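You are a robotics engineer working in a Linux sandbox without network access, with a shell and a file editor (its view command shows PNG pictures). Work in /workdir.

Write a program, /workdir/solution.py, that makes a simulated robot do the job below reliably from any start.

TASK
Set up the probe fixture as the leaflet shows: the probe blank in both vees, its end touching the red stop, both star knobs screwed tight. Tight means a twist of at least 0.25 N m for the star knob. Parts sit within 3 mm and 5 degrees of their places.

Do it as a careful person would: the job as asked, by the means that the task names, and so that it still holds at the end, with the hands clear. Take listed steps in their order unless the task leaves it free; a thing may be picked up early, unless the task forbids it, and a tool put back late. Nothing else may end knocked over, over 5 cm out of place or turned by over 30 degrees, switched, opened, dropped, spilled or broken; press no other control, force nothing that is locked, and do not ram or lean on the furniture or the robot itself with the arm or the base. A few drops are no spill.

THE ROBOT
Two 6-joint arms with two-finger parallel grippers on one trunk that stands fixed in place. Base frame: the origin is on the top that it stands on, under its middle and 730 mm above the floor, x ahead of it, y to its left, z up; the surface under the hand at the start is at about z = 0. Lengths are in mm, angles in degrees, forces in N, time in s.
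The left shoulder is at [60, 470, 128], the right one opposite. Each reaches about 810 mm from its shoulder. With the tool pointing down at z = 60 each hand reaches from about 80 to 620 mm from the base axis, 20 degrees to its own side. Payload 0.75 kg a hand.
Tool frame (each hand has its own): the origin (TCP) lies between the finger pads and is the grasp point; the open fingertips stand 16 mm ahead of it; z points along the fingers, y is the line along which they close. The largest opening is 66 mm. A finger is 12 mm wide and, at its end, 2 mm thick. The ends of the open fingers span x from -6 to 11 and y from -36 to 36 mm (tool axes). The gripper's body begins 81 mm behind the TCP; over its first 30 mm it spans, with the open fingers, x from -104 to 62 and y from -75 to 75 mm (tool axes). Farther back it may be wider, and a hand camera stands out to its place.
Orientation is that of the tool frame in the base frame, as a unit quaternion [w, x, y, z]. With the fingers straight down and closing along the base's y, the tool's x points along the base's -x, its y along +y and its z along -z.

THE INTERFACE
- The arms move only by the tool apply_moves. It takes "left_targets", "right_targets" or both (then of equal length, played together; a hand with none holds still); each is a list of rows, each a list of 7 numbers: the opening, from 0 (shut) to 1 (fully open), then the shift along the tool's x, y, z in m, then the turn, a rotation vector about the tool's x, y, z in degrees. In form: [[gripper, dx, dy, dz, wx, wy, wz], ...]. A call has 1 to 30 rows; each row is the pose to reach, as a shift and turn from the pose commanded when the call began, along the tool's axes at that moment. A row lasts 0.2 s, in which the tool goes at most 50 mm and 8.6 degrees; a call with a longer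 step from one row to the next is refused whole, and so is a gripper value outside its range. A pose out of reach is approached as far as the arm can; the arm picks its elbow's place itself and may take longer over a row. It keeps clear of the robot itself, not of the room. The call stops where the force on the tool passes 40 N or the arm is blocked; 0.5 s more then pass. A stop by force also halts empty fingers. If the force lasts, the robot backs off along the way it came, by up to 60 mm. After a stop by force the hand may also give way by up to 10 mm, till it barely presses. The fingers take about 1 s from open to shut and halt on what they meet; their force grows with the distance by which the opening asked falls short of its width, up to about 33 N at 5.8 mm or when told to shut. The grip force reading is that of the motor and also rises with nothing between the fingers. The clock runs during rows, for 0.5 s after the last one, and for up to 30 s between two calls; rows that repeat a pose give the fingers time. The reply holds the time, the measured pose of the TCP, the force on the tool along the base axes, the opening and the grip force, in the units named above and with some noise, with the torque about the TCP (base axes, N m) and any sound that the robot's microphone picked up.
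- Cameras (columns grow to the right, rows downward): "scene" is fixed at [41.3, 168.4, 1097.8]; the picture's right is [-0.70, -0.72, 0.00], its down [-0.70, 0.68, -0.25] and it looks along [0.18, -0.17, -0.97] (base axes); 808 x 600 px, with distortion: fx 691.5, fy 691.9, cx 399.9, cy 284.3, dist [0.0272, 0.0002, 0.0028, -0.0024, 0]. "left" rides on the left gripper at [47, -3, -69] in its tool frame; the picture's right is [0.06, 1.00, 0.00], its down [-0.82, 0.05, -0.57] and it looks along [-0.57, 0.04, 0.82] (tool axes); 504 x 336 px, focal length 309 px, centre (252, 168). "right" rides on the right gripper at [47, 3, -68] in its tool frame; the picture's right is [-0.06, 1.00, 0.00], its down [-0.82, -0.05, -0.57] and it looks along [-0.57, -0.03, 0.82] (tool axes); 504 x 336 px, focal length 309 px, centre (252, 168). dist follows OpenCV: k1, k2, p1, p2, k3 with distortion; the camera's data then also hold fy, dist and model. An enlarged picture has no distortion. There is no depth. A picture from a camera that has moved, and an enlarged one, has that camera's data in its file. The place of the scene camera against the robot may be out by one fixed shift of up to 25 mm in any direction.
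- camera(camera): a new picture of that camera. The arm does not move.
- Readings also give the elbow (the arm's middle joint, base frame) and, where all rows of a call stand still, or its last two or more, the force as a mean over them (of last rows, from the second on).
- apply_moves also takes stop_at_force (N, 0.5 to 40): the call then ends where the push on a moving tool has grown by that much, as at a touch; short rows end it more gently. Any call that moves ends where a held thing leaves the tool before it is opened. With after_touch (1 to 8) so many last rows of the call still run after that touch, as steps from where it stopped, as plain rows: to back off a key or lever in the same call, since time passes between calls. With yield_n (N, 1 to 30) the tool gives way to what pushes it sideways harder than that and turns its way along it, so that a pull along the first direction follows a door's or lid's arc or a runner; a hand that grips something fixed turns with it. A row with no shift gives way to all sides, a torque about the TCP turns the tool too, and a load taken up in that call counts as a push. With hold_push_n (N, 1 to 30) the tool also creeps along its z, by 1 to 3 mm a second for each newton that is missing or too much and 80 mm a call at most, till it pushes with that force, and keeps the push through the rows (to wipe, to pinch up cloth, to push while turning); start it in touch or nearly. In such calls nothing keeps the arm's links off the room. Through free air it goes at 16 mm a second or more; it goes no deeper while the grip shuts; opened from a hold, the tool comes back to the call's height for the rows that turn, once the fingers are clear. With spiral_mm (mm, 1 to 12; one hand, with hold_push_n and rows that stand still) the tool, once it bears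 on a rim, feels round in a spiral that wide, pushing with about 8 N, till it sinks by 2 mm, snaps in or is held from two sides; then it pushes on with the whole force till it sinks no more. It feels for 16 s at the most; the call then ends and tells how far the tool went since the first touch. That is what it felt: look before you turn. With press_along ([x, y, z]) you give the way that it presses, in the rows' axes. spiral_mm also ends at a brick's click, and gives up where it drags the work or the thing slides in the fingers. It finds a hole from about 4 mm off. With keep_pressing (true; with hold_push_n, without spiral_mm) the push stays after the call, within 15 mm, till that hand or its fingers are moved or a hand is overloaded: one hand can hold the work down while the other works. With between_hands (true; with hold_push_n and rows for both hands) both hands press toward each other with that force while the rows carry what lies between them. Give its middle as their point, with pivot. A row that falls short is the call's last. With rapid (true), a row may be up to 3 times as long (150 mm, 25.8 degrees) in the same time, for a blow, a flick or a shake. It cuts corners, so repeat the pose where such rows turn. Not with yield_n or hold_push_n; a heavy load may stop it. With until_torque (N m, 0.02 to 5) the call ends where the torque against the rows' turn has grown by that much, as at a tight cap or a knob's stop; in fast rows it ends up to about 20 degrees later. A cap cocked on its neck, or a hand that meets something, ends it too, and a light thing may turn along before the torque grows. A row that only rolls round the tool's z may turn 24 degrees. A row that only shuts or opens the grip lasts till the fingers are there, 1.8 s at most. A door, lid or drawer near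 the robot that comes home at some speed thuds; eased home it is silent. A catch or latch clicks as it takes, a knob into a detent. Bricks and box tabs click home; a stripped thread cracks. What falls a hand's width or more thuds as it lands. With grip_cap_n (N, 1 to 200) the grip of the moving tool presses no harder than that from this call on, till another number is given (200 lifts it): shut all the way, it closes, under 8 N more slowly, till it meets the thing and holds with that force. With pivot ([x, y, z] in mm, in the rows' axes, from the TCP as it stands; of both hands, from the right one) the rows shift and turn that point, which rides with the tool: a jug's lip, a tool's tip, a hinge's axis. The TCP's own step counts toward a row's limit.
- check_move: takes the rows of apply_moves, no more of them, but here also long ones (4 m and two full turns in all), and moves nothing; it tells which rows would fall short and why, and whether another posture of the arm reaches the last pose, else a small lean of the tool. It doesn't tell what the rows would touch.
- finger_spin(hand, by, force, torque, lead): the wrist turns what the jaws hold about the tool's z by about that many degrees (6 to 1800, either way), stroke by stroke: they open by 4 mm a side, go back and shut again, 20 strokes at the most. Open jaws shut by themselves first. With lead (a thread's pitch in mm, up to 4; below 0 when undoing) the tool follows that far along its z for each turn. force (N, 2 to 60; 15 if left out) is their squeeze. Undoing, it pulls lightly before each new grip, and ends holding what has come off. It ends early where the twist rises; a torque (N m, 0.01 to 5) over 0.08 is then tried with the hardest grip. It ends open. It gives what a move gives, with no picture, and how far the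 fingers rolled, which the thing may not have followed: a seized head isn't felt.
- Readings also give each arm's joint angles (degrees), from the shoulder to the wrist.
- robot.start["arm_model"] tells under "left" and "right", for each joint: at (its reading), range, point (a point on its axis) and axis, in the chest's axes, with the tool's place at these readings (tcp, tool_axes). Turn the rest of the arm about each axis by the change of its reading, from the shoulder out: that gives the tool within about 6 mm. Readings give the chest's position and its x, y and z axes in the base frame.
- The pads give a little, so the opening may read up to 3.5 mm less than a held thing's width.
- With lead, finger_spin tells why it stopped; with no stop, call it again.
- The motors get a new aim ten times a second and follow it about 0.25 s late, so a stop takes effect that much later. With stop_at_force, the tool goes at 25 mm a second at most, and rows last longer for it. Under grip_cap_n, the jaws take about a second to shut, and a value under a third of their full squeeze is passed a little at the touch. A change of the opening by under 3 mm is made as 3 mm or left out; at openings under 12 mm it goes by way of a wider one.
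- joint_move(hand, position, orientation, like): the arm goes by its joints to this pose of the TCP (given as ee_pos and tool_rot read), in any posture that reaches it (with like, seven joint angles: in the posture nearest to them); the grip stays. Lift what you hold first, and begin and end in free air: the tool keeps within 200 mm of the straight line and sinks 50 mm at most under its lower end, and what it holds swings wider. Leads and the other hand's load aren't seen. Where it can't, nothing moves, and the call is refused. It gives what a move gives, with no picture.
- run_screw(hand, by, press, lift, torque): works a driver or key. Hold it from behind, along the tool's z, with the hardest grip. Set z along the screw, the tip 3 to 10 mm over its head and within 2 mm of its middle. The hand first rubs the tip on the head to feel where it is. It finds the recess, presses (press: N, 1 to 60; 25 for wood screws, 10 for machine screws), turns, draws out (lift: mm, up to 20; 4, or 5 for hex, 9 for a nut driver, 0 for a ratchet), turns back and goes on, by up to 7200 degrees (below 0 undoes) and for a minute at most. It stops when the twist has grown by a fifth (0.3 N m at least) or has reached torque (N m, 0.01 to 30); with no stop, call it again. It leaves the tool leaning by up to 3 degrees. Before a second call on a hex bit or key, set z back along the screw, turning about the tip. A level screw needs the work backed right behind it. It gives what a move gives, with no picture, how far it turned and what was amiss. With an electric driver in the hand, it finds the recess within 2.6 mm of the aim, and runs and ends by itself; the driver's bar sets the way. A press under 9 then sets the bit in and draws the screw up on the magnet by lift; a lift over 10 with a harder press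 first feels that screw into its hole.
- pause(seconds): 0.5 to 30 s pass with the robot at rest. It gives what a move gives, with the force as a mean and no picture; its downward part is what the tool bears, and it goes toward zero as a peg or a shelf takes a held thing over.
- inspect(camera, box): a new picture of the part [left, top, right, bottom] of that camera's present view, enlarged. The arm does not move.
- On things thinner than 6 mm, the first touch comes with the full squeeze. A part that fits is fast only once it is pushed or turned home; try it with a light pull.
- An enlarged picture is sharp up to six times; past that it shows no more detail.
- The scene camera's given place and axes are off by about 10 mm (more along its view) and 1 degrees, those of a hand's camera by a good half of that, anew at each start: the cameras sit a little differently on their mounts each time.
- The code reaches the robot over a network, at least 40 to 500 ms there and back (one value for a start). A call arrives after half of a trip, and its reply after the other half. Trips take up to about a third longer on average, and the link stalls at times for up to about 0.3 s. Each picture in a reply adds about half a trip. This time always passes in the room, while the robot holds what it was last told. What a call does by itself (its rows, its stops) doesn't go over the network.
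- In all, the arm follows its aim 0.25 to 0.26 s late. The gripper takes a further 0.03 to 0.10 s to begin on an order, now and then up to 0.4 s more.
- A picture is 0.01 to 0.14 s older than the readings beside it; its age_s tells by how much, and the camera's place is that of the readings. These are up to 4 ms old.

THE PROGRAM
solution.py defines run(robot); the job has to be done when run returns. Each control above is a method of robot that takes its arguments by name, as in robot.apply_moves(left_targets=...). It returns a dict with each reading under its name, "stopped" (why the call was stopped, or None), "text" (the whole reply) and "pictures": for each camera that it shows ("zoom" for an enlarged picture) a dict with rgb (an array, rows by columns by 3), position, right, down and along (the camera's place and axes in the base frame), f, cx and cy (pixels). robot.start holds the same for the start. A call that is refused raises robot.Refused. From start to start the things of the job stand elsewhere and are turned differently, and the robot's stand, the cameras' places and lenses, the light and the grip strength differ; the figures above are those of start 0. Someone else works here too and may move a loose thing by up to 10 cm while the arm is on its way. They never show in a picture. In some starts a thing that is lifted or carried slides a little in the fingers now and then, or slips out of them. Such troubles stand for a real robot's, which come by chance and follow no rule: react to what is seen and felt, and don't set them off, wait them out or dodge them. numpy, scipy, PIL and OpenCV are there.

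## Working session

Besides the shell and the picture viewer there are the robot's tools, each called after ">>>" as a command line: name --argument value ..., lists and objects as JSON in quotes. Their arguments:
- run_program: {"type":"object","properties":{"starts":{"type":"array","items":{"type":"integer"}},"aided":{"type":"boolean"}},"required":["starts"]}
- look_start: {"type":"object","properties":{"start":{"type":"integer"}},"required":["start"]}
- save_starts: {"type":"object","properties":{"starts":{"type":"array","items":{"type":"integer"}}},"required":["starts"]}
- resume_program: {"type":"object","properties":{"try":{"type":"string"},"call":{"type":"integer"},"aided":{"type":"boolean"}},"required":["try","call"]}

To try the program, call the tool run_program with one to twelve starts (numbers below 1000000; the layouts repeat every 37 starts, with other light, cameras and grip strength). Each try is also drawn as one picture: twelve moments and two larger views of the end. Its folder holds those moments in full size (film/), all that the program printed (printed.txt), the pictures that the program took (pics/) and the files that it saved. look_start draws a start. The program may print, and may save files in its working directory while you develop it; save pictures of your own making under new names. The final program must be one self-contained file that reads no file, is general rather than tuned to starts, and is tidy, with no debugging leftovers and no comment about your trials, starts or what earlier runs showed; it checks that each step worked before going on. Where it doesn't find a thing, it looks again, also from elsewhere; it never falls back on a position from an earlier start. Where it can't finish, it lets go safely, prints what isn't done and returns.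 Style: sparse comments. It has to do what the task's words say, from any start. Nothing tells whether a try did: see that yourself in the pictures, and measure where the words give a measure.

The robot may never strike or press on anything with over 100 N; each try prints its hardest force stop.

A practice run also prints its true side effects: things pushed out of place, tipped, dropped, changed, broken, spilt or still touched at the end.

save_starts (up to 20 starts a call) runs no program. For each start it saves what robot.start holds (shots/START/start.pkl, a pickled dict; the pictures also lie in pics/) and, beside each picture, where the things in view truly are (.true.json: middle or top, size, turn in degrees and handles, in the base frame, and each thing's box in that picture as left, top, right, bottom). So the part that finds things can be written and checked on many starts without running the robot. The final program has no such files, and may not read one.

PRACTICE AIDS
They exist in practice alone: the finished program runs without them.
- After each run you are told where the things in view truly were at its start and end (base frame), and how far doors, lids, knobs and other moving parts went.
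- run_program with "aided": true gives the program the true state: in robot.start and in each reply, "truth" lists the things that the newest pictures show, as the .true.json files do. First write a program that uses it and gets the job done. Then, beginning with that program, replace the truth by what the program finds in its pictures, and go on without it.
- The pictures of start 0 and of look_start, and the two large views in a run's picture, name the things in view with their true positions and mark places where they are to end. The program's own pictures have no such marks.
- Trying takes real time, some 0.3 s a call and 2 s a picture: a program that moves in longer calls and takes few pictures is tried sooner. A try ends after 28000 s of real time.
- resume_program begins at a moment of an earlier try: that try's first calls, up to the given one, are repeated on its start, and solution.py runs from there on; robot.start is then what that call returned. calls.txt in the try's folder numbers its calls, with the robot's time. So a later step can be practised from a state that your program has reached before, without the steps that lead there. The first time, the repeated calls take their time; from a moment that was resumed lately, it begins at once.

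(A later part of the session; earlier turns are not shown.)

```bash
cd /workdir && cat src/h_motion.py src/g_arm.py
```

```text
FINGER_SECTIONS = [(-1.6, 8.4, 0, 1.6, 16), (-3, 9.2, 0.4, 3.4, 12), (-5.2, 10.4, 1, 6, 6), (-8, 12, 1.8, 9.6, -2), (-11.7, 14, 2.8, 14, -12),
                   (-14, 15.2, 3.4, 17, -18), (-16, 16.4, 4, 19.5, -24), (-19, 18, 4.5, 23, -32), (-22, 20, 5, 27, -40), (-32, 32, 6, 42, -60)]
FINGER_HULL = np.concatenate([densify(np.array([(x0, y0, z), (x1, y0, z), (x1, y1, z), (x0, y1, z), (x0, y0, z)]), 4 if z > 0 else 6.5 if z > -50 else 14)[1:]
                              for x0, x1, y0, y1, z in FINGER_SECTIONS])
BODY_HULL = np.array([(x, y, -81) for x in np.linspace(-104, 62, 9) for y in np.linspace(-75, 75, 8)]
                     + [(x, y, -125) for x in (-104, -20, 66) for y in (-75, 0, 75)]
                     + [(x, y, z) for x, z in ((34, -72), (60, -60)) for y in (-22, 0, 22)]
                     + [(x, y, -220) for x in (-55, 55) for y in (-55, 55)])
SELF_PROBES = np.array([(3, 35, 8, 0), (3, -35, 8, 0), (-1, 38, -37, 17), (-1, -38, -37, 17), (0, 0, -120, 70)], float)
SIGHT_LINE = unit([-0.36, 0, 0.93])
LEEWAY = 14, 11, 8, 6


def elbow_room(arm, poses):
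    """Roughly how far the gripper is from where the robot stops to spare its own base and mast."""
    X = SELF_PROBES[:, :3] @ np.swapaxes(poses[..., :3, :3], -1, -2) + poses[..., None, :3, 3]
    x, y, z = np.moveaxis(X - arm.chain.shoulder * [1, 1, 0], -1, 0)
    foot = np.maximum(np.hypot(np.maximum(x - 48, 0), np.maximum(np.abs(y) - 36 - 14 * ramp(x, 20, -10), 0)) - 71, z - 100)
    column = np.hypot(np.hypot(x, y), np.maximum(z - 150, 0)) - 88
    return np.minimum((np.minimum(foot, column) - SELF_PROBES[:, 3]).min(-1), np.linalg.norm(X[..., 2:, :2], axis=-1).min(-1) - 125)


def posture_cost(arm, poses):
    """How awkward each pose is for the arm; infinite where it cannot be taken."""
    q = arm.rig.rough_joints(poses)
    margin, overhang, room = arm.chain.margin(q), arm.chain.overhang(q), elbow_room(arm, poses)
    tilt = np.degrees(np.arccos(np.clip(-poses[..., 2, 2], -1, 1)))
    cost = (tilt / 35) ** 2 + 2 * ramp(margin, 14, 3) ** 2 + ramp(overhang, -15, 0) + (q[..., 5] / 400) ** 2 + 6 * ramp(room, 20, -6) ** 2
    return np.where((margin > 3) & (overhang < 0) & (tilt < 58) & (room > -6), cost, np.inf)


def crowding_cost(terrain, poses, openings):
    """How near the gripper comes to other things; infinite where it would touch them."""
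    R, p = poses[:, :3, :3].transpose(0, 2, 1), poses[:, None, :3, 3]
    half = FINGER_HULL + np.minimum(openings, FULL_WIDTH)[:, None, None] * [0, 0.5, 0]
    F, B = np.concatenate([half, half * [1, -1, 1]], 1) @ R + p, BODY_HULL @ R + p
    tight, near, loose = ((F[..., 2] - terrain.under(F, margin)).min(1) for margin in (0, 2, 6))
    body = (B[..., 2] - terrain.under(B, 12)).min(1)
    cost = 0.6 * ramp(tight, 2.5, 0.5) + 2.5 * (near < 0.1) + 0.8 * (loose < 0.1) + 1.5 * ramp(body, 12, 1)
    return np.where((tight > 0.1) & (body > 1) & (np.abs(B[..., 1]).max(1) < 600), cost, np.inf)


def retreat(poses):
    """The way up that keeps the open fingers beside the part."""
    y = poses[..., :3, 1]
    way = UP - y * y[..., 2:]
    return way / (np.linalg.norm(way, axis=-1, keepdims=True) + 1e-9)


def approach_cost(terrain, poses, openings):
    return np.maximum(crowding_cost(terrain, poses, openings), crowding_cost(terrain, shifted(poses, 12 * retreat(poses)), openings))


def opening_for(terrain, tool, width):
    """As wide as the room beside the part allows."""
    openings = width + np.array(LEEWAY, float)
    cost = approach_cost(terrain, np.array([tool] * len(LEEWAY)), openings) + 0.3 * np.arange(len(LEEWAY))
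    return openings[cost.argmin() if np.isfinite(cost).any() else -1]


def tool_costs(arm, terrain, poses, widths, rise, tried=48):
    """Cost of gripper poses (rows: grasps, columns: likenesses) that are come to from so far above."""
    cost = np.full(poses.shape[:2], np.inf)
    upright = (poses[..., 2, 2] < -0.53) & (np.abs(poses[..., 2, 1]) < 0.62)
    at = poses[upright]
    cost[upright] = posture_cost(arm, at) + 0.3 * posture_cost(arm, shifted(at, UP * rise)) + 12 * at[:, 2, 1] ** 2
    np.put_along_axis(cost, cost.argsort(1)[:, tried:], np.inf, 1)
    i, j = np.nonzero(np.isfinite(cost))
    for k in range(0, len(i), 200):
        some = i[k:k + 200], j[k:k + 200]
        cost[some] += approach_cost(terrain, poses[some], widths[some[0]] + LEEWAY[-1])
    return cost


class Station:
    """A pose of a part, with each arm's best cost and tool pose there for every grasp."""

    def __init__(self, arms, terrain, part, T, holds, toll=0.0):
        self.T, self.toll = T, toll
        grasps, widths, flaws = holds
        poses = (part.kind.levelled(T) @ part.kind.likenesses)[None] @ grasps[:, None]
        costs = np.array([tool_costs(arm, terrain, poses, widths, 45, 2 if toll else 48) for arm in arms])
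        for arm, tool in part.shunned:
            alike = (np.einsum("...ij,ij", poses[..., :3, :3], tool[:3, :3]) > 2.9) & (np.linalg.norm(poses[..., :3, 3] - tool[:3, 3], axis=-1) < 15)
            costs += 6 * alike * np.array([other is arm for other in arms])[:, None, None]
        self.costs = costs.min(2) + flaws / 2
        self.tools = poses[np.arange(len(poses)), costs.argmin(2)]


def relay_stations(arms, terrain, mat, part, holds):
    """Ways to set a part down on the bare mat."""
    kind, stations = part.kind, []
    room = cv2.distanceTransform(np.uint8((terrain.height == 0) & (cv2.blur(mat, (3, 3)) > 0.3)), cv2.DIST_L2, 5) * terrain.CELL
    X = terrain.grid()[::5, ::5].reshape(-1, 3)
    X = X[(X[:, 0] > 110) & (X[:, 0] < 520) & (np.abs(X[:, 1]) < 400) & (room[terrain.cells(X)] > min(kind.shape.radius, 30) + 8)]
    tolls = 3 + 2 * ramp(room[terrain.cells(X)], kind.shape.radius + 40, kind.shape.radius)
    hemmed = ramp(np.minimum(np.linalg.norm(X, axis=1), np.linalg.norm(np.abs(X) - np.abs(arms[0].chain.shoulder), axis=1) - 40), 260, 170)
    for k in spaced(X, -tolls - np.abs(X[:, 1]) / 400 - np.abs(X[:, 0] - 280) / 800, 60, 10):
        for R, risk in zip(kind.rests, kind.risks):
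            for yaw in range(0, 1 if kind.round and abs(R[2, 2]) > 0.99 else 180 if kind in (PIN, BLANK) else 360, 45):
                T = frame(rot([0, 0, yaw]) @ R)
                T = shifted(T, X[k] - apply(T, kind.shape.centre) * [1, 1, 0] - kind.lowest(T) * UP)
                if room[terrain.cells(apply(T, kind.shape.corners))].min() > 8:
                    stations.append(Station(arms, terrain, part, T, holds, tolls[k] + risk + 5 * kind.rolls(T) * hemmed[k]))
    return stations


def plan_transfer(arms, terrain, mat, part, seat):
    """The first move of the cheapest way to the seat, by way of the mat if need be: arm, grasp, tool pose and goal."""
    holds = part.kind.grasps, part.kind.widths, part.kind.flaws
    stations = [Station(arms, terrain, part, T, holds) for T in (part.T, seat)]
    if (stations[0].costs + stations[1].costs).min() > 8:
        stations += relay_stations(arms, terrain, mat, part, holds)
    costs = np.array([station.costs.ravel() for station in stations])
    links = np.array([(row + costs).min(1) for row in costs]) + [station.toll for station in stations]
    left = np.where(np.arange(len(stations)) == 1, 0, np.inf)
    for _ in range(3):
        left[2:] = (links + left).min(1)[2:]
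    total = links[0] + left
    if not np.isfinite(total.min()):
        raise Mishap(f"no way was found to bring the {part.kind.name} to its place")
    goal = stations[total.argmin()]
    a, grasp = np.unravel_index((stations[0].costs + goal.costs).argmin(), goal.costs.shape)
    log('plan', part.kind.name, arms[a].side, 'cost %.1f' % total.min(), 'tilts %.0f %.0f' % tuple(angle_between(s.tools[a, grasp][:3, 2], -UP) for s in (stations[0], goal)), 'relay' * (goal is not stations[1]), goal.T[:3, 3])  #D
    return arms[a], grasp, stations[0].tools[a, grasp], goal.T


def raised(arm, T, level):
    """The pose with the fingertips lifted to a level, drawn in if that is out of reach."""
    T = shifted(T, UP * max(0, level - apply(T, FINGERTIP)[2]))
    inward = unit((arm.chain.shoulder - T[:3, 3]) * [1, 1, 0])
    while arm.rig.rough_joints(T)[2] - arm.chain.crook < 14:
        T = shifted(T, 4 * inward)
    return T


def route(arm, terrain, T):
    """Joint vectors that lead the gripper, and what it holds, over everything to T."""
    half = FINGER_HULL[::5] + [0, max(arm.width, arm.grip * FULL_WIDTH) / 2, 0]
    hull = np.vstack([half, half * [1, -1, 1], BODY_HULL] + ([] if arm.held is None else [apply(arm.held.T, arm.held.kind.shape.skin[::17])]))
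    start, best = arm.pose, (-np.inf,)
    for level, detour in ((0, 0), (70, 0), (100, 0), (125, 0), (150, 0), (190, 0), (125, 1), (190, 1)):
        a, b = raised(arm, start, level), raised(arm, T, level)
        stops = [arm.rig.joints_for(a), arm.rig.joints_for(b)]
        if detour:
            stops.insert(1, np.r_[(stops[0][0] + stops[1][0]) / 2, -8, 98, 0, 90, (stops[0][5] + stops[1][5]) / 2])
        line = np.concatenate([np.linspace(p, q, 16) for p, q in zip(stops, stops[1:])])
        poses = np.array([arm.rig.true_pose(q) for q in line])
        X, room = hull @ poses[:, :3, :3].transpose(0, 2, 1) + poses[:, None, :3, 3], elbow_room(arm, poses)
        slack = min((X[..., 2] - terrain.under(X, 14)).min() - 16, 3 - arm.chain.overhang(line).max(),
                    room.min() - min(room[0], room[-1], 25) + 2, 0)
        if slack > best[0]:
            best = slack, a, b, stops
        if slack == 0:
            break
    _, a, b, stops = best
    up = arm.straight(a) if np.linalg.norm(a - start) > 3 else []
    down = arm.straight(T, b) if np.linalg.norm(b - T) > 0.1 else []
    return up + stops[1:] + down


def viewpoints(arm, terrain, point, distance, count, taken=(), facing=None):
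    """Tool poses that show a point from well separated sides, all roughly facing one way if that is given."""
    axes = np.array([tool_axes(yaw, lean) for yaw in range(0, 360, 15) for lean in (-30, -15, -5, 10, 25, 40)])
    poses = np.tile(np.eye(4), (len(axes), 1, 1))
    poses[:, :3, :3], rays = axes, axes @ SIGHT_LINE
    poses[:, :3, 3] = point - rays * distance - axes @ arm.rig.mount[:3, 3]
    cost = 0.4 * posture_cost(arm, poses) + crowding_cost(terrain, shifted(poses, -22 * UP), np.full(len(poses), FULL_WIDTH))
    P = point - rays * np.arange(25, 90, 4)[:, None, None]
    cost += 3 * (P[..., 2] < terrain.under(P, 6)).any(0) + ((rays[:, 2] + 0.86) / 0.14) ** 2 * 0.3 + np.where(elbow_room(arm, poses) > 22, 0, np.inf)
    if facing is not None:
        cost += 12 * ramp(rays @ facing, 0.35, 0.1)
    q, last, chosen, used = arm.rig.rough_joints(poses), arm.q, [], [unit(point - view.eye) for view in taken]
    for _ in range(count):
        total = cost + np.abs(q - last).max(1) / 200 + sum(5 * ramp(np.degrees(np.arccos(np.clip(rays @ ray, -1, 1))), 42, 0) for ray in used)
        k = total.argmin()
        if np.isfinite(total[k]):
            chosen.append(poses[k])
            used.append(rays[k])
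            last = q[k]
    return chosen


class Mishap(Exception):
    """A step went wrong in a way that looking again may mend."""


class OutOfReach(Mishap):
    """The arm did not get to a pose."""


class Friction:
    """How far an arm's joints trail their command; offsets and the dead bands' sizes are learnt on the way."""

    NOISE = 0.12

    def __init__(self, rig):
        self.rig, self.learnt, self.doubt = rig, np.zeros(12), np.diag([0.3] * 6 + [0.12] * 6) ** 2

    def model(self, q, way):
        load = self.rig.weight_torques(q)
        middle = np.array([0, 0.19 + 0.17 * load[0], 0.4, 0, 0.02 + 0.45 * load[3], 0])
        drag = -way * np.array([0.135, 0.465 + 0.095 * abs(load[0]), 0.45, 0.14, 0.2, 0.2])
        return middle + drag, np.hstack([np.eye(6), np.diag(drag)])

    def lead(self, q, way):
        """The command at which the joints stop at q when they come that way."""
        lag, slopes = self.model(q, way)
        return np.clip(q - lag - slopes @ self.learnt, *self.rig.chain.range.T)

    def unsettle(self, spread):
        self.doubt[:6, :6] += np.eye(6) * np.square(spread)

    def learn(self, q, way, error):
        H = self.model(q, way)[1][way != 0]
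        S = H @ self.doubt @ H.T + self.NOISE ** 2 * np.eye(len(H))
        gain, most = self.doubt @ H.T @ np.linalg.inv(S), 2.5 * np.sqrt(np.diag(S))
        self.learnt += gain @ np.clip(error[way != 0], -most, most)
        self.doubt -= gain @ H @ self.doubt


class Arm:
    """One arm, steered in true poses; its commands lead the joints by their friction."""

    IDLE = np.array([0.06, 0.06, 0.09, 0.2, 0.2, 0.2])
    NEW_LOAD = np.array([0, 0.15, 0.08, 0, 0.08, 0])

    def __init__(self, robot, side):
        self.robot, self.side = robot, side
        self.rig = Rig(robot.start, side)
        self.chain, self.sign = self.rig.chain, 1 if side == "left" else -1
        self.grip, self.held = 1.0, None
        self.take(robot.start)
        self.aim, self.friction = self.q, Friction(self.rig)

    def take(self, reply):
        self.reply = reply
        self.q = self.chain.inverse(read_pose(reply, self.side))
        self.width = reply[self.side + "_width"]

    @property
    def pose(self):
        return self.rig.true_pose(self.q)

    def rebase(self):
        """After a stop the robot's command is unknown; a move by the joints sets it anew."""
        self.aim = self.friction.lead(self.q, np.zeros(6))
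        T = self.chain.forward(self.aim)
        x, y, z, w = Rotation.from_matrix(T[:3, :3]).as_quat().tolist()
        try:
            self.take(self.robot.joint_move(hand=self.side, position=T[:3, 3].tolist(), orientation=[w, x, y, z],
                                            like=list(self.reply[self.side + "_joint angles"])))
            self.friction.unsettle(0.06)
        except self.robot.Refused:
            log('REBASE refused')  #D
            self.friction.unsettle(1.0)

    def rows(self, poses):
        back = inv(self.chain.forward(self.aim))
        return {self.side + "_targets": [[self.grip, *(D[:3, 3] / 1000).tolist(), *rotvec(D[:3, :3]).tolist()] for D in back @ poses]}

    def send(self, aims):
        for k in range(0, len(aims), 30):
            some = aims[k:k + 30]
            self.take(self.robot.apply_moves(**self.rows(np.array([self.chain.forward(q) for q in some]))))
            self.aim = some[-1]
            if self.reply["stopped"] or "short by" in self.reply["text"]:
                stop = self.reply["stopped"]
                log('SHORT', [l for l in self.reply['text'].split('\n') if 'short by' in l][:1], self.q, self.reply[self.side + '_ft_force'])  #D
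                self.rebase()
                raise Mishap(f"the {self.side} arm was stopped: {stop}") if stop else OutOfReach(f"the {self.side} arm fell short")

    def check_reach(self, T):
        """Asks the robot whether it gets to a pose nearby without meeting itself."""
        rows = self.rows(self.chain.forward(self.friction.lead(self.rig.joints_for(T), np.zeros(6)))[None])
        if "fall short" in self.robot.check_move(**rows)["text"]:
            raise OutOfReach(f"the {self.side} arm would fall short")

    def steps(self, a, b, pace):
        """Rows from one joint vector to another, at most pace millimetres each."""
        n = 1
        while True:
            rows = np.linspace(a, b, n + 1)
            poses = [self.chain.forward(q) for q in rows]
            moves = [inv(A) @ B for A, B in zip(poses, poses[1:])]
            over = max(max(np.linalg.norm(D[:3, 3]) / pace, np.linalg.norm(rotvec(D[:3, :3])) / 8.3) for D in moves)
            if over <= 1:
                return list(rows[1:])
            n = max(n + 1, int(n * over))

    def follow(self, path, pace=45.0, rest=1, free=True):
        """Moves through joint vectors; the first row takes up the slack, and moves in free air teach the friction."""
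        ways = [np.sign(b - a) * (np.abs(b - a) > self.IDLE) for a, b in zip([self.q, *path], path)]
        rows = self.steps(self.aim, self.friction.lead(self.q, ways[0]), 45)
        for q, way in zip(path, ways):
            rows += self.steps(rows[-1], self.friction.lead(q, way), pace)
        self.friction.unsettle(0.05 * min(np.abs(path[-1] - self.q).max() / 30, 1) ** 0.5)
        self.send(rows + rows[-1:] * rest)
        note('move', side=self.side, target=path[-1], q=self.q, aim=self.aim, way=ways[-1], free=free and rest, bias=self.friction.learnt.copy(), held=self.held and self.held.kind.name, load=self.rig.weight_torques(self.q))  #D
        if free and rest:
            self.friction.learn(path[-1], ways[-1], self.q - path[-1])

    def straight(self, T, start=None):
        start = self.pose if start is None else start
        d, turn = T[:3, 3] - start[:3, 3], rotvec(T[:3, :3] @ start[:3, :3].T)
        n = int(np.linalg.norm(d) / 25) + 1
        return [self.rig.joints_for(frame(rot(turn * k / n) @ start[:3, :3], start[:3, 3] + d * k / n)) for k in range(1, n + 1)]

    def slide(self, T, pace=20.0, free=True):
        self.follow(self.straight(T), pace, 1, free)

    def place(self, T, point=FINGERTIP, pace=6.0, free=True):
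        """A short move that puts a point of the tool where T has it; wrist joints that are near enough stay."""
        q = self.rig.joints_for(T)
        q[3:] = np.where(np.abs(q - self.q) < self.IDLE, self.q, q)[3:]
        origins, axes, _ = self.chain.links(q)
        J = np.radians(np.cross(axes[:3], apply(T, point) - origins[:3])).T
        q[:3] += np.linalg.solve(J.T @ J + 0.01 * np.eye(3), J.T @ (apply(T, point) - apply(self.rig.true_pose(q), point)))
        self.follow([q], pace, 1, free)
        return apply(self.pose, point) - apply(T, point)

    def roll(self, by, pace=24.0, **limits):
        """Rolls the wrist alone; tells why that was stopped, if it was. A stop calls for a rebase."""
        angles = np.linspace(0, by, int(abs(by) / pace) + 2)[1:]
        self.take(self.robot.apply_moves(**{self.side + "_targets": [[self.grip, 0, 0, 0, 0, 0, a] for a in wrap(angles).tolist()]}, **limits))
        self.aim = self.aim + [0, 0, 0, 0, 0, by]
        return self.reply["stopped"]

    def hold(self, load):
        self.held = load
        self.friction.unsettle(self.NEW_LOAD)

    def open_to(self, width):
        self.grip = float(np.clip(width / FULL_WIDTH, 0, 1))
        self.send([self.aim] * 2)

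    def look(self, point=None, span=60.0):
        """A picture, enlarged about a point to that many millimetres of height if one is given."""
        if point is None:
            picture = self.robot.camera(camera=self.side)["pictures"][self.side]
        else:
            c = apply(inv(self.rig.camera_pose(self.q)), point)
            half = np.clip(span / 2 * LENS / max(c[2], 1), 28, 168) * np.array([1.5, 1])
            middle = np.clip(c[:2] / max(c[2], 1) * LENS + [252, 168], half, [504, 336] - half)
            box = np.round([*(middle - half), *(middle + half)]).astype(int).tolist()
            picture = self.robot.inspect(camera=self.side, box=box)["pictures"]["zoom"]
        self.rig.tie(read_pose(self.reply, self.side), lens_frame(picture))
        return View(self.rig, picture, self.width)
```

```bash
cd /workdir && cat src/b_sight.py src/e_parts.py
```

```text
LIGHT = np.log(np.arange(256, dtype=np.float32) + 6)
LENS, GRAIN, CANNY = 309.0, 1.5, 35
FINGER_EDGES = [((16.4, 19.5, -24), (8.5, 1.7, 15.5), 3), ((8.4, 1.2, 16), (8.4, 0.3, 16), 0.5),
                ((7.7, 0, 16), (-0.9, 0, 16), 1.5), ((-1.6, 0, 15.5), (-17.8, 4.5, -29), 3)]
FINGER_SHADE = [(x, y, z) for x0, x1, y0, y1, z in ((-2, 9, -0.4, 2, 16.5), (-11.5, 14.3, 2.1, 14, -10), (-22, 20.5, 5, 28, -40), (-36, 38, 6, 64, -62))
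                for x in (x0, x1) for y in (y0, y1)]


def ramp(x, lo, hi):
    return np.clip((x - lo) / (hi - lo), 0, 1)


def tones(rgb):
    """Log brightness, redness and blueness."""
    c = LIGHT[rgb]
    return np.stack([c.mean(-1), c[..., 0] - c[..., 1], c[..., 2] - c[..., 1]], -1)


def remap(image, uv, how=cv2.INTER_LINEAR, outside=None):
    flat = np.asarray(uv, np.float32).reshape(-1, 2)
    grid = np.concatenate([flat, np.zeros((-len(flat) % 512 or 512, 2), np.float32)]).reshape(-1, 512, 2)
    border = cv2.BORDER_REPLICATE if outside is None else cv2.BORDER_CONSTANT
    out = cv2.remap(image, grid, None, how, borderMode=border, borderValue=outside or 0)
    return out.reshape(-1, *image.shape[2:])[:len(flat)].reshape(np.shape(uv)[:-1] + image.shape[2:])


def contrast(d):
    """Size of colour differences, with hue weighted over brightness."""
    return np.sqrt(d.mean(-1) ** 2 + 4 * (d[..., 0] - d[..., 1]) ** 2 + 2 * (d[..., 2] - d[..., 1]) ** 2)


def lens_frame(picture):
    axes = np.array([picture["right"], picture["down"], picture["along"]]).T
    return frame(Rotation.from_matrix(axes).as_matrix(), picture["position"])


class View:
    """A hand camera's picture, with its pose as the arm's calibration gives it."""

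    def __init__(self, rig, picture, width):
        self.rig, self.width = rig, width
        self.rgb = cv2.GaussianBlur(np.ascontiguousarray(picture["rgb"][..., :3]), (3, 3), 0.6)
        self.f, self.centre = picture["f"], np.array([picture["cx"], picture["cy"]]) - 0.5
        self.lens, self.gaps, self.plain = lens_frame(picture), None, None
        rows = self.rgb[:self.rgb.shape[0] // 6 * 6].reshape(-1, 6, *self.rgb.shape[1:])[:, :3].mean(1)
        self.grain = np.median(contrast(rows[:, 2::3] - rows[:, :-2:3]))
        self.n = _R and _R.n  #D
        self.refresh()

    @property
    def q(self):
        return self.rig.joints_at(self.lens)

    def refresh(self):
        self.set_pose(self.rig.camera_pose(self.q))
        self.hidden = np.zeros(self.rgb.shape[:2], np.uint8)
        for side in (-1, 1):
            c = apply(inv(self.rig.mount), finger_points(FINGER_SHADE, self.width, side))
            uv = c[:, :2] / np.maximum(c[:, 2:], 3) * self.f + self.centre
            self.hide(uv[:12])
            self.hide(uv[8:])

    def hide(self, uv):
        cv2.fillConvexPoly(self.hidden, cv2.convexHull(np.round(uv).astype(np.int32)), 1)

    def set_pose(self, T):
        self.T, self.eye = T, T[:3, 3]

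    def project(self, X):
        c = (X - self.eye) @ self.T[:3, :3]
        return c[..., :2] / np.maximum(c[..., 2:], 1) * self.f + self.centre

    def scale(self, point):
        """Pixels to the millimetre at a point."""
        return self.f / max((point - self.eye) @ self.T[:3, 2], 1)

    def clear(self, uv):
        return remap(self.hidden, uv, cv2.INTER_NEAREST, 1) == 0

    def tones(self, uv):
        return tones(remap(self.rgb, uv)) - self.rig.mat

    def normals(self, X, tangent):
        """Image points, and image normals that point to the tangent's right as the camera sees it."""
        uv = self.project(X)
        d = self.project(X + 0.1 * tangent) - uv
        d /= np.linalg.norm(d, axis=-1, keepdims=True) + 1e-9
        return uv, np.stack([-d[..., 1], d[..., 0]], -1)

    def slopes(self, X, normal, about):
        """How far each point moves along its image normal for a turn (degrees) about a point and for a shift."""
        c = (X - self.eye) @ self.T[:3, :3]
        g = np.column_stack([normal, -(normal * c[:, :2]).sum(1) / c[:, 2]]) * (self.f / c[:, 2:]) @ self.T[:3, :3].T
        return np.hstack([np.radians(np.cross(X - about, g)), g])

    def edge_gaps(self):
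        """For eight directions of the normal, each pixel's distance to such an edge, in eighths of a pixel."""
        if self.gaps is None:
            c = np.log(self.rgb.astype(np.float32) + 20)
            t = np.stack([c.mean(-1), 2 * (c[..., 0] - c[..., 1]), 1.4 * (c[..., 2] - c[..., 1])], -1)
            gx, gy = (cv2.Sobel(t, cv2.CV_32F, *d, scale=0.25) for d in ((1, 0), (0, 1)))
            xx, yy, xy = (gx * gx).sum(-1), (gy * gy).sum(-1), (gx * gy).sum(-1)
            size, way = np.sqrt(np.hypot(xx - yy, 2 * xy)), np.arctan2(2 * xy, xx - yy) / 2
            size = 1000 * np.maximum(size - GRAIN * self.grain * np.exp(-t[..., 0]), 0)
            edge = cv2.Canny((size * np.cos(way)).astype(np.int16), (size * np.sin(way)).astype(np.int16), CANNY, 2 * CANNY, L2gradient=True) > 0
            edge &= self.hidden == 0
            along = [edge & (np.cos(2 * way - k * np.pi / 4) > 0.68) for k in range(8)]
            self.gaps = np.array([8 * np.minimum(cv2.distanceTransform(np.uint8(~e), cv2.DIST_L2, 3), 31.9) for e in along], np.uint8)
        return self.gaps

    def profiles(self, uv, normal, offsets):
        line = uv[:, None] + normal[:, None] * offsets[:, None]
        along = np.stack([normal[:, 1], -normal[:, 0]], -1)[:, None]
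        rgb = remap(self.rgb, np.stack([line - 1.3 * along, line, line + 1.3 * along])).astype(np.float32).mean(0)
        return rgb, self.clear(line)

    def find_edges(self, uv, normal, reach, rise=None, masked=True):
        """Offset along the normal and strength of the best edge; rise weights the change of tones if its sense is known."""
        step = max(0.5, reach / 12)
        k = max(1, round(1 / step))
        n = int(reach / step) + k + 1
        offsets = np.arange(-n, n + 1) * step
        rgb, clear = self.profiles(uv, normal, offsets)
        if not masked:
            clear = np.ones_like(clear)
        d = rgb[:, 2 * k:] - rgb[:, :-2 * k]
        d *= np.maximum(1 - GRAIN * self.grain / (contrast(d) + 1e-6), 0)[..., None] / (ndimage.uniform_filter1d(rgb, 6 * k + 1, 1)[:, k:-k] + 14)
        e = contrast(d)
        if rise is not None:
            signed = (np.stack([d.mean(-1), d[..., 0] - d[..., 1], d[..., 2] - d[..., 1]], -1) * rise[:, None]).sum(-1)
            e = np.where(np.abs(rise).sum(1)[:, None] > 0, np.maximum(signed, 0), e)
        offsets = offsets[k:-k]
        a, b, c = e[:, :-2], e[:, 1:-1], e[:, 2:]
        peaks = (b >= a) & (b > c) & clear[:, :-2 * k - 2] & clear[:, 2 * k + 2:]
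        j = (peaks * np.sqrt(np.minimum(b, 0.6)) * np.exp(-(offsets[1:-1] / reach) ** 2)).argmax(1)
        i = np.arange(len(j))
        a, b, c = a[i, j], b[i, j], c[i, j]
        found = peaks[i, j]
        return offsets[j + 1] + found * step / 2 * (a - c) / np.minimum(a - 2 * b + c, -1e-6), b * found


def is_mat(t):
    return ramp(t[..., 1], 0.16, 0.07) * ramp(t[..., 2], 0.32, 0.2)


def is_wood(t):
    return ramp(t[..., 1], 0.22, 0.34) * ramp(t[..., 1], 1.0, 0.8) * ramp(t[..., 2], -0.06, -0.18)


def is_grey(t):
    return ramp(t[..., 1], 0.07, 0.16) * ramp(t[..., 1], 0.6, 0.45) * ramp(t[..., 2], -0.18, -0.06) * ramp(t[..., 2], 0.5, 0.35)


def is_steel(t):
    return ramp(t[..., 1], 0.06, 0.12) * ramp(t[..., 1], 0.42, 0.3) * ramp(t[..., 2], -0.12, -0.02) * ramp(t[..., 2], 0.38, 0.28) * ramp(t[..., 0], 3.7, 4.2)


def is_polished(t):
    return is_steel(t) * (0.3 + 0.7 * ramp(t[..., 0], 4.25, 4.8))


def is_black(t):
    return np.maximum(ramp(t[..., 0], 4.1, 3.6), is_steel(t) * ramp(t[..., 0], 5.0, 4.5)) * ramp(t[..., 1], 0.8, 0.6)


def is_red(t):
    return ramp(t[..., 1], 0.55, 0.85)


def is_brass(t):
    return ramp(t[..., 2] + t[..., 1] / 2, -0.14, -0.3) * ramp(t[..., 0], 3.5, 4.0)


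def is_blue(t):
    return ramp(t[..., 2] - t[..., 1], 0.12, 0.3)


def is_paper(t):
    return ramp(t[..., 0], 4.7, 5.0) * is_grey(t)


def segment(a, b, spacing):
    a, b = np.asarray(a, float), np.asarray(b, float)
    n = max(2, round(np.linalg.norm(b - a) / spacing))
    return a + (b - a) * ((np.arange(n) + 0.5) / n)[:, None], np.tile(unit(b - a), (n, 1))


def circle(centre, radius, n):
    a = (np.arange(n) + 0.5) * 2 * np.pi / n
    out = np.column_stack([np.cos(a), np.sin(a), np.zeros(n)])
    return centre + radius * out, np.cross(UP, out)


def joined(pieces):
    return tuple(np.concatenate(column) for column in zip(*pieces))


def finger_points(points, width, side):
    return (np.asarray(points, float) + [0, width / 2, 0]) * [1, side, 1]


def finger_outline(width):
    pieces = []
    for side in (-1, 1):
        for a, b, spacing in FINGER_EDGES:
            X, t = segment(*finger_points([a, b], width, side), spacing)
            pieces.append((X, t * side))
    return joined(pieces)


FULL_WIDTH = 66.0
FINGERTIP = np.array([3.4, 0.0, 16.0])


def spun(count):
    return [frame(rot([0, 0, 360 * k / count])) for k in range(count)]


def either_end(length):
    return spun(24) + [frame(rot([0, 180, 0]), [0, 0, length]) @ T for T in spun(24)]


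def on_plate(x, y, z, R=None):
    return frame(R, [x, y, PLATE_TOP + z])


def both_ways(*angles):
    return sorted({sign * a for a in angles for sign in (-1, 1)})


class Kind:
    """A kind of part.

    likenesses: motions that leave it as it was. rests: turns in which it stays on a flat top, with the risk of leaving it so.
    holds: rows of the point between the pads, the grip's turn, the width there, and depths behind the fingertips.
    entry: the height over its seat at which its point meets its mate. lift: how high the boards may hold it.
    """

    LEANS = both_ways(0, 10, 20, 30, 40, 45, 50, 60, 75, 90, 105, 120, 130, 135, 140, 150, 165, 180)[1:]

    def __init__(self, name, side, colour, shape, likenesses, rests, holds, seats, entry, point=(0, 0, 0), lift=0):
        self.name, self.side, self.colour, self.shape, self.seats, self.entry = name, side, colour, shape, seats, entry
        self.likenesses, self.point, self.lift = np.array(likenesses), np.array(point, float), lift
        self.round = len(likenesses) > 2
        self.rests, self.risks = [rot(turn) for turn, _ in rests], [risk for _, risk in rests]
        rows = [(frame(rot(turn), at) @ frame(rot([0, 180 - lean, 0])) @ frame(p=[0, 0, depth] - FINGERTIP), width, 0.3 * k, at)
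                for at, turn, width, depths in holds for lean in self.LEANS for k, depth in enumerate(depths)]
        self.grasps, self.widths, self.flaws, self.pinches = (np.array(column, float) for column in zip(*rows))

    def lowest(self, T):
        return apply(T, self.shape.corners)[:, 2].min()

    def rolls(self, T):
        return self.round and abs(T[2, 2]) < 0.9

    def levelled(self, T):
        """The same place; a round part that lies is spun until its x axis is level."""
        up = T[2, :3]
        if not self.round or abs(up[2]) > 0.995:
            return T
        return T @ frame(rot([0, 0, azimuth(up) - 90]))

    def rested(self, T, terrain):
        """The nearest way to rest on the floor, if the pose is that but for the error of measuring."""
        floor = terrain.floor[terrain.cells(apply(T, self.shape.centre))]
        ups = np.array([R[2] @ L[:3, :3] for R in self.rests for L in self.likenesses]) @ self.levelled(T)[:3, :3].T
        up = ups[ups[:, 2].argmax()]
        if angle_between(up, UP) > min(7, 130 / self.shape.radius):
            return None
        T = nudged(T, np.r_[np.degrees(np.cross(up, UP)), 0, 0, 0], apply(T, self.shape.centre))
        gap = min((self.lowest(T) - floor - lift for lift in (0, self.lift)), key=abs)
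        return shifted(T, -gap * UP) if abs(gap) < 2 + self.shape.radius / 50 else T


UPRIGHT, LYING, INVERTED, ON_SIDE = (0, 0, 0), (90, 0, 0), (180, 0, 0), (0, 90, 0)
ACROSS = [(0, 0, 90), (0, 0, -90)]
SPIGOT = [(3.2, 0), (4, 0.8), (4, 12)]
STRAP_SEAT, THREAD_START = 23.3, 46.0
WASHER_SEAT, KNOB_SEAT = STRAP_SEAT + 11, STRAP_SEAT + 15
BLANK_LENGTH, BLANK_CHAMFER, STOP_RADIUS = 200.0, 0.7, 9.95

PIN = Kind("dowel pin", "left", is_polished, turned([(3.2, 0), (3.95, 0.8), (3.95, 29.2), (3.2, 30)]), either_end(30),
           [(UPRIGHT, 0.5), (LYING, 2)], [((0, 0, 23), UPRIGHT, 8, (4, 2, 0.5, -0.7, -2.2))],
           [on_plate(x, y, -14) for x, y in HOLES[:4]], 14)
VEE = Kind("vee block", "left", is_steel,
           block(28.1, [(-26, 22), (-3.45, 22), (0, 18.5), (3.45, 22), (26, 22)], [(-17, 5.05), (17, 5.05)]), spun(2),
           [(UPRIGHT, 0), (ON_SIDE, 0), (LYING, 0.5), (INVERTED, 0)],
           [((0, 0, 13), turn, 28, (5, 2)) for turn in ACROSS] + [((0, 0, 13), UPRIGHT, 52, (5, 2))],
           [on_plate(x, -25, 0) for x in (-50, 50)], 16)
SETTER = Kind("height setter", "right", is_brass, turned([*SPIGOT, (12, 12), (12, 26.7), (6.9, 26.7), (6.9, 34.4)]), spun(24),
              [(UPRIGHT, 1.5), (LYING, 2), (INVERTED, 0)], [((0, 0, 21), UPRIGHT, 24, (4, 2))], [on_plate(*HOLES[4], -12)], 12)
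STOP = Kind("end stop", "right", is_red, turned([*SPIGOT, (STOP_RADIUS, 12), (STOP_RADIUS, 42.9), (8.8, 44)]), spun(24),
            [(UPRIGHT, 1.5), (LYING, 2), (INVERTED, 0)], [((0, 0, 30), UPRIGHT, 20, (6, 4, 2))], [on_plate(*HOLES[5], -12)], 12)
POST = Kind("heel post", "right", is_black, turned([*SPIGOT, (7.9, 12), (7.9, 35.3), (2.95, 35.3), (2.95, 42.5), (2.2, 43.3)]), spun(24),
            [(UPRIGHT, 1.5), (LYING, 2)], [((0, 0, 25), UPRIGHT, 16, (6, 4, 2))], [on_plate(x, y, -12) for x, y in HOLES[6:]], 12)
BLANK = Kind("probe blank", "left", is_polished, turned([(2, BLANK_CHAMFER), (2, BLANK_LENGTH - BLANK_CHAMFER)]), either_end(BLANK_LENGTH),
             [(LYING, 2)], [(BLANK_LENGTH / 2 * UP, UPRIGHT, 4, (4, 1.2))],
             [on_plate(HOLES[5][0] - STOP_RADIUS - BLANK_LENGTH, -25, 21.3, rot(ON_SIDE))], 3, BLANK_LENGTH / 2 * UP, lift=20)
STRAP = Kind("strap clamp", "right", is_blue, block(21.8, [(-44.9, 4.4), (-23, 11), (44.9, 11)], [(4, 4.4), (35.7, 3.8)]), spun(1),
             [(UPRIGHT, 0), (INVERTED, 0), (ON_SIDE, 0), ((0, -90, 0), 0), ((-90, 0, 0), 2)],
             [((0, 4, 6), turn, 22, (3, 1)) for turn in ACROSS] + [((0, 0, 5.5), (turn, 0, 0), 11, (3,)) for turn in (-90, 90)],
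             [on_plate(x, y - 4, STRAP_SEAT) for x, y in STUDS], STUD_TOP - STRAP_SEAT, (0, 4, 0))
WASHER = Kind("washer", "right", is_steel, turned([(10.8, 0), (10.8, 4)], [(4.6, 4)]), spun(24),
              [(UPRIGHT, 0)], [((0, 0, 2), UPRIGHT, 22, (3, 1.2, 0))],
              [on_plate(x, y, WASHER_SEAT) for x, y in STUDS], STUD_TOP - WASHER_SEAT, lift=8)
KNOB = Kind("star knob", "right", is_black,
            turned([(8.9, 0), (8.9, 9.5), (14, 9.5, 0.9), (19.9, 12.7, 2.2), (19.9, 22.6, 2.2), (16.4, 25, 1.5)], [(6.6, 25), (4.7, 25), (4.7, 0), (8.8, 0)], 7),
            spun(24), [(UPRIGHT, 0), ((45, 0, 0), 1), (LYING, 4), (INVERTED, 0)], [((0, 0, 18), UPRIGHT, 40, (6, 3))],
            [on_plate(x, y, THREAD_START) for x, y in STUDS], STUD_TOP - THREAD_START)
STEPS = [PIN, VEE, SETTER, STOP, POST, BLANK, STRAP, WASHER, KNOB]
RINGED = STRAP, WASHER, KNOB


class Part:
    def __init__(self, kind, T, score=0.0, evidence=0.0):
        self.kind, self.T, self.score, self.evidence = kind, T, score, evidence
        self.seat, self.views, self.shunned, self.favour = None, [], [], 0.0

    @property
    def centre(self):
        return apply(self.T, self.kind.shape.centre)
```

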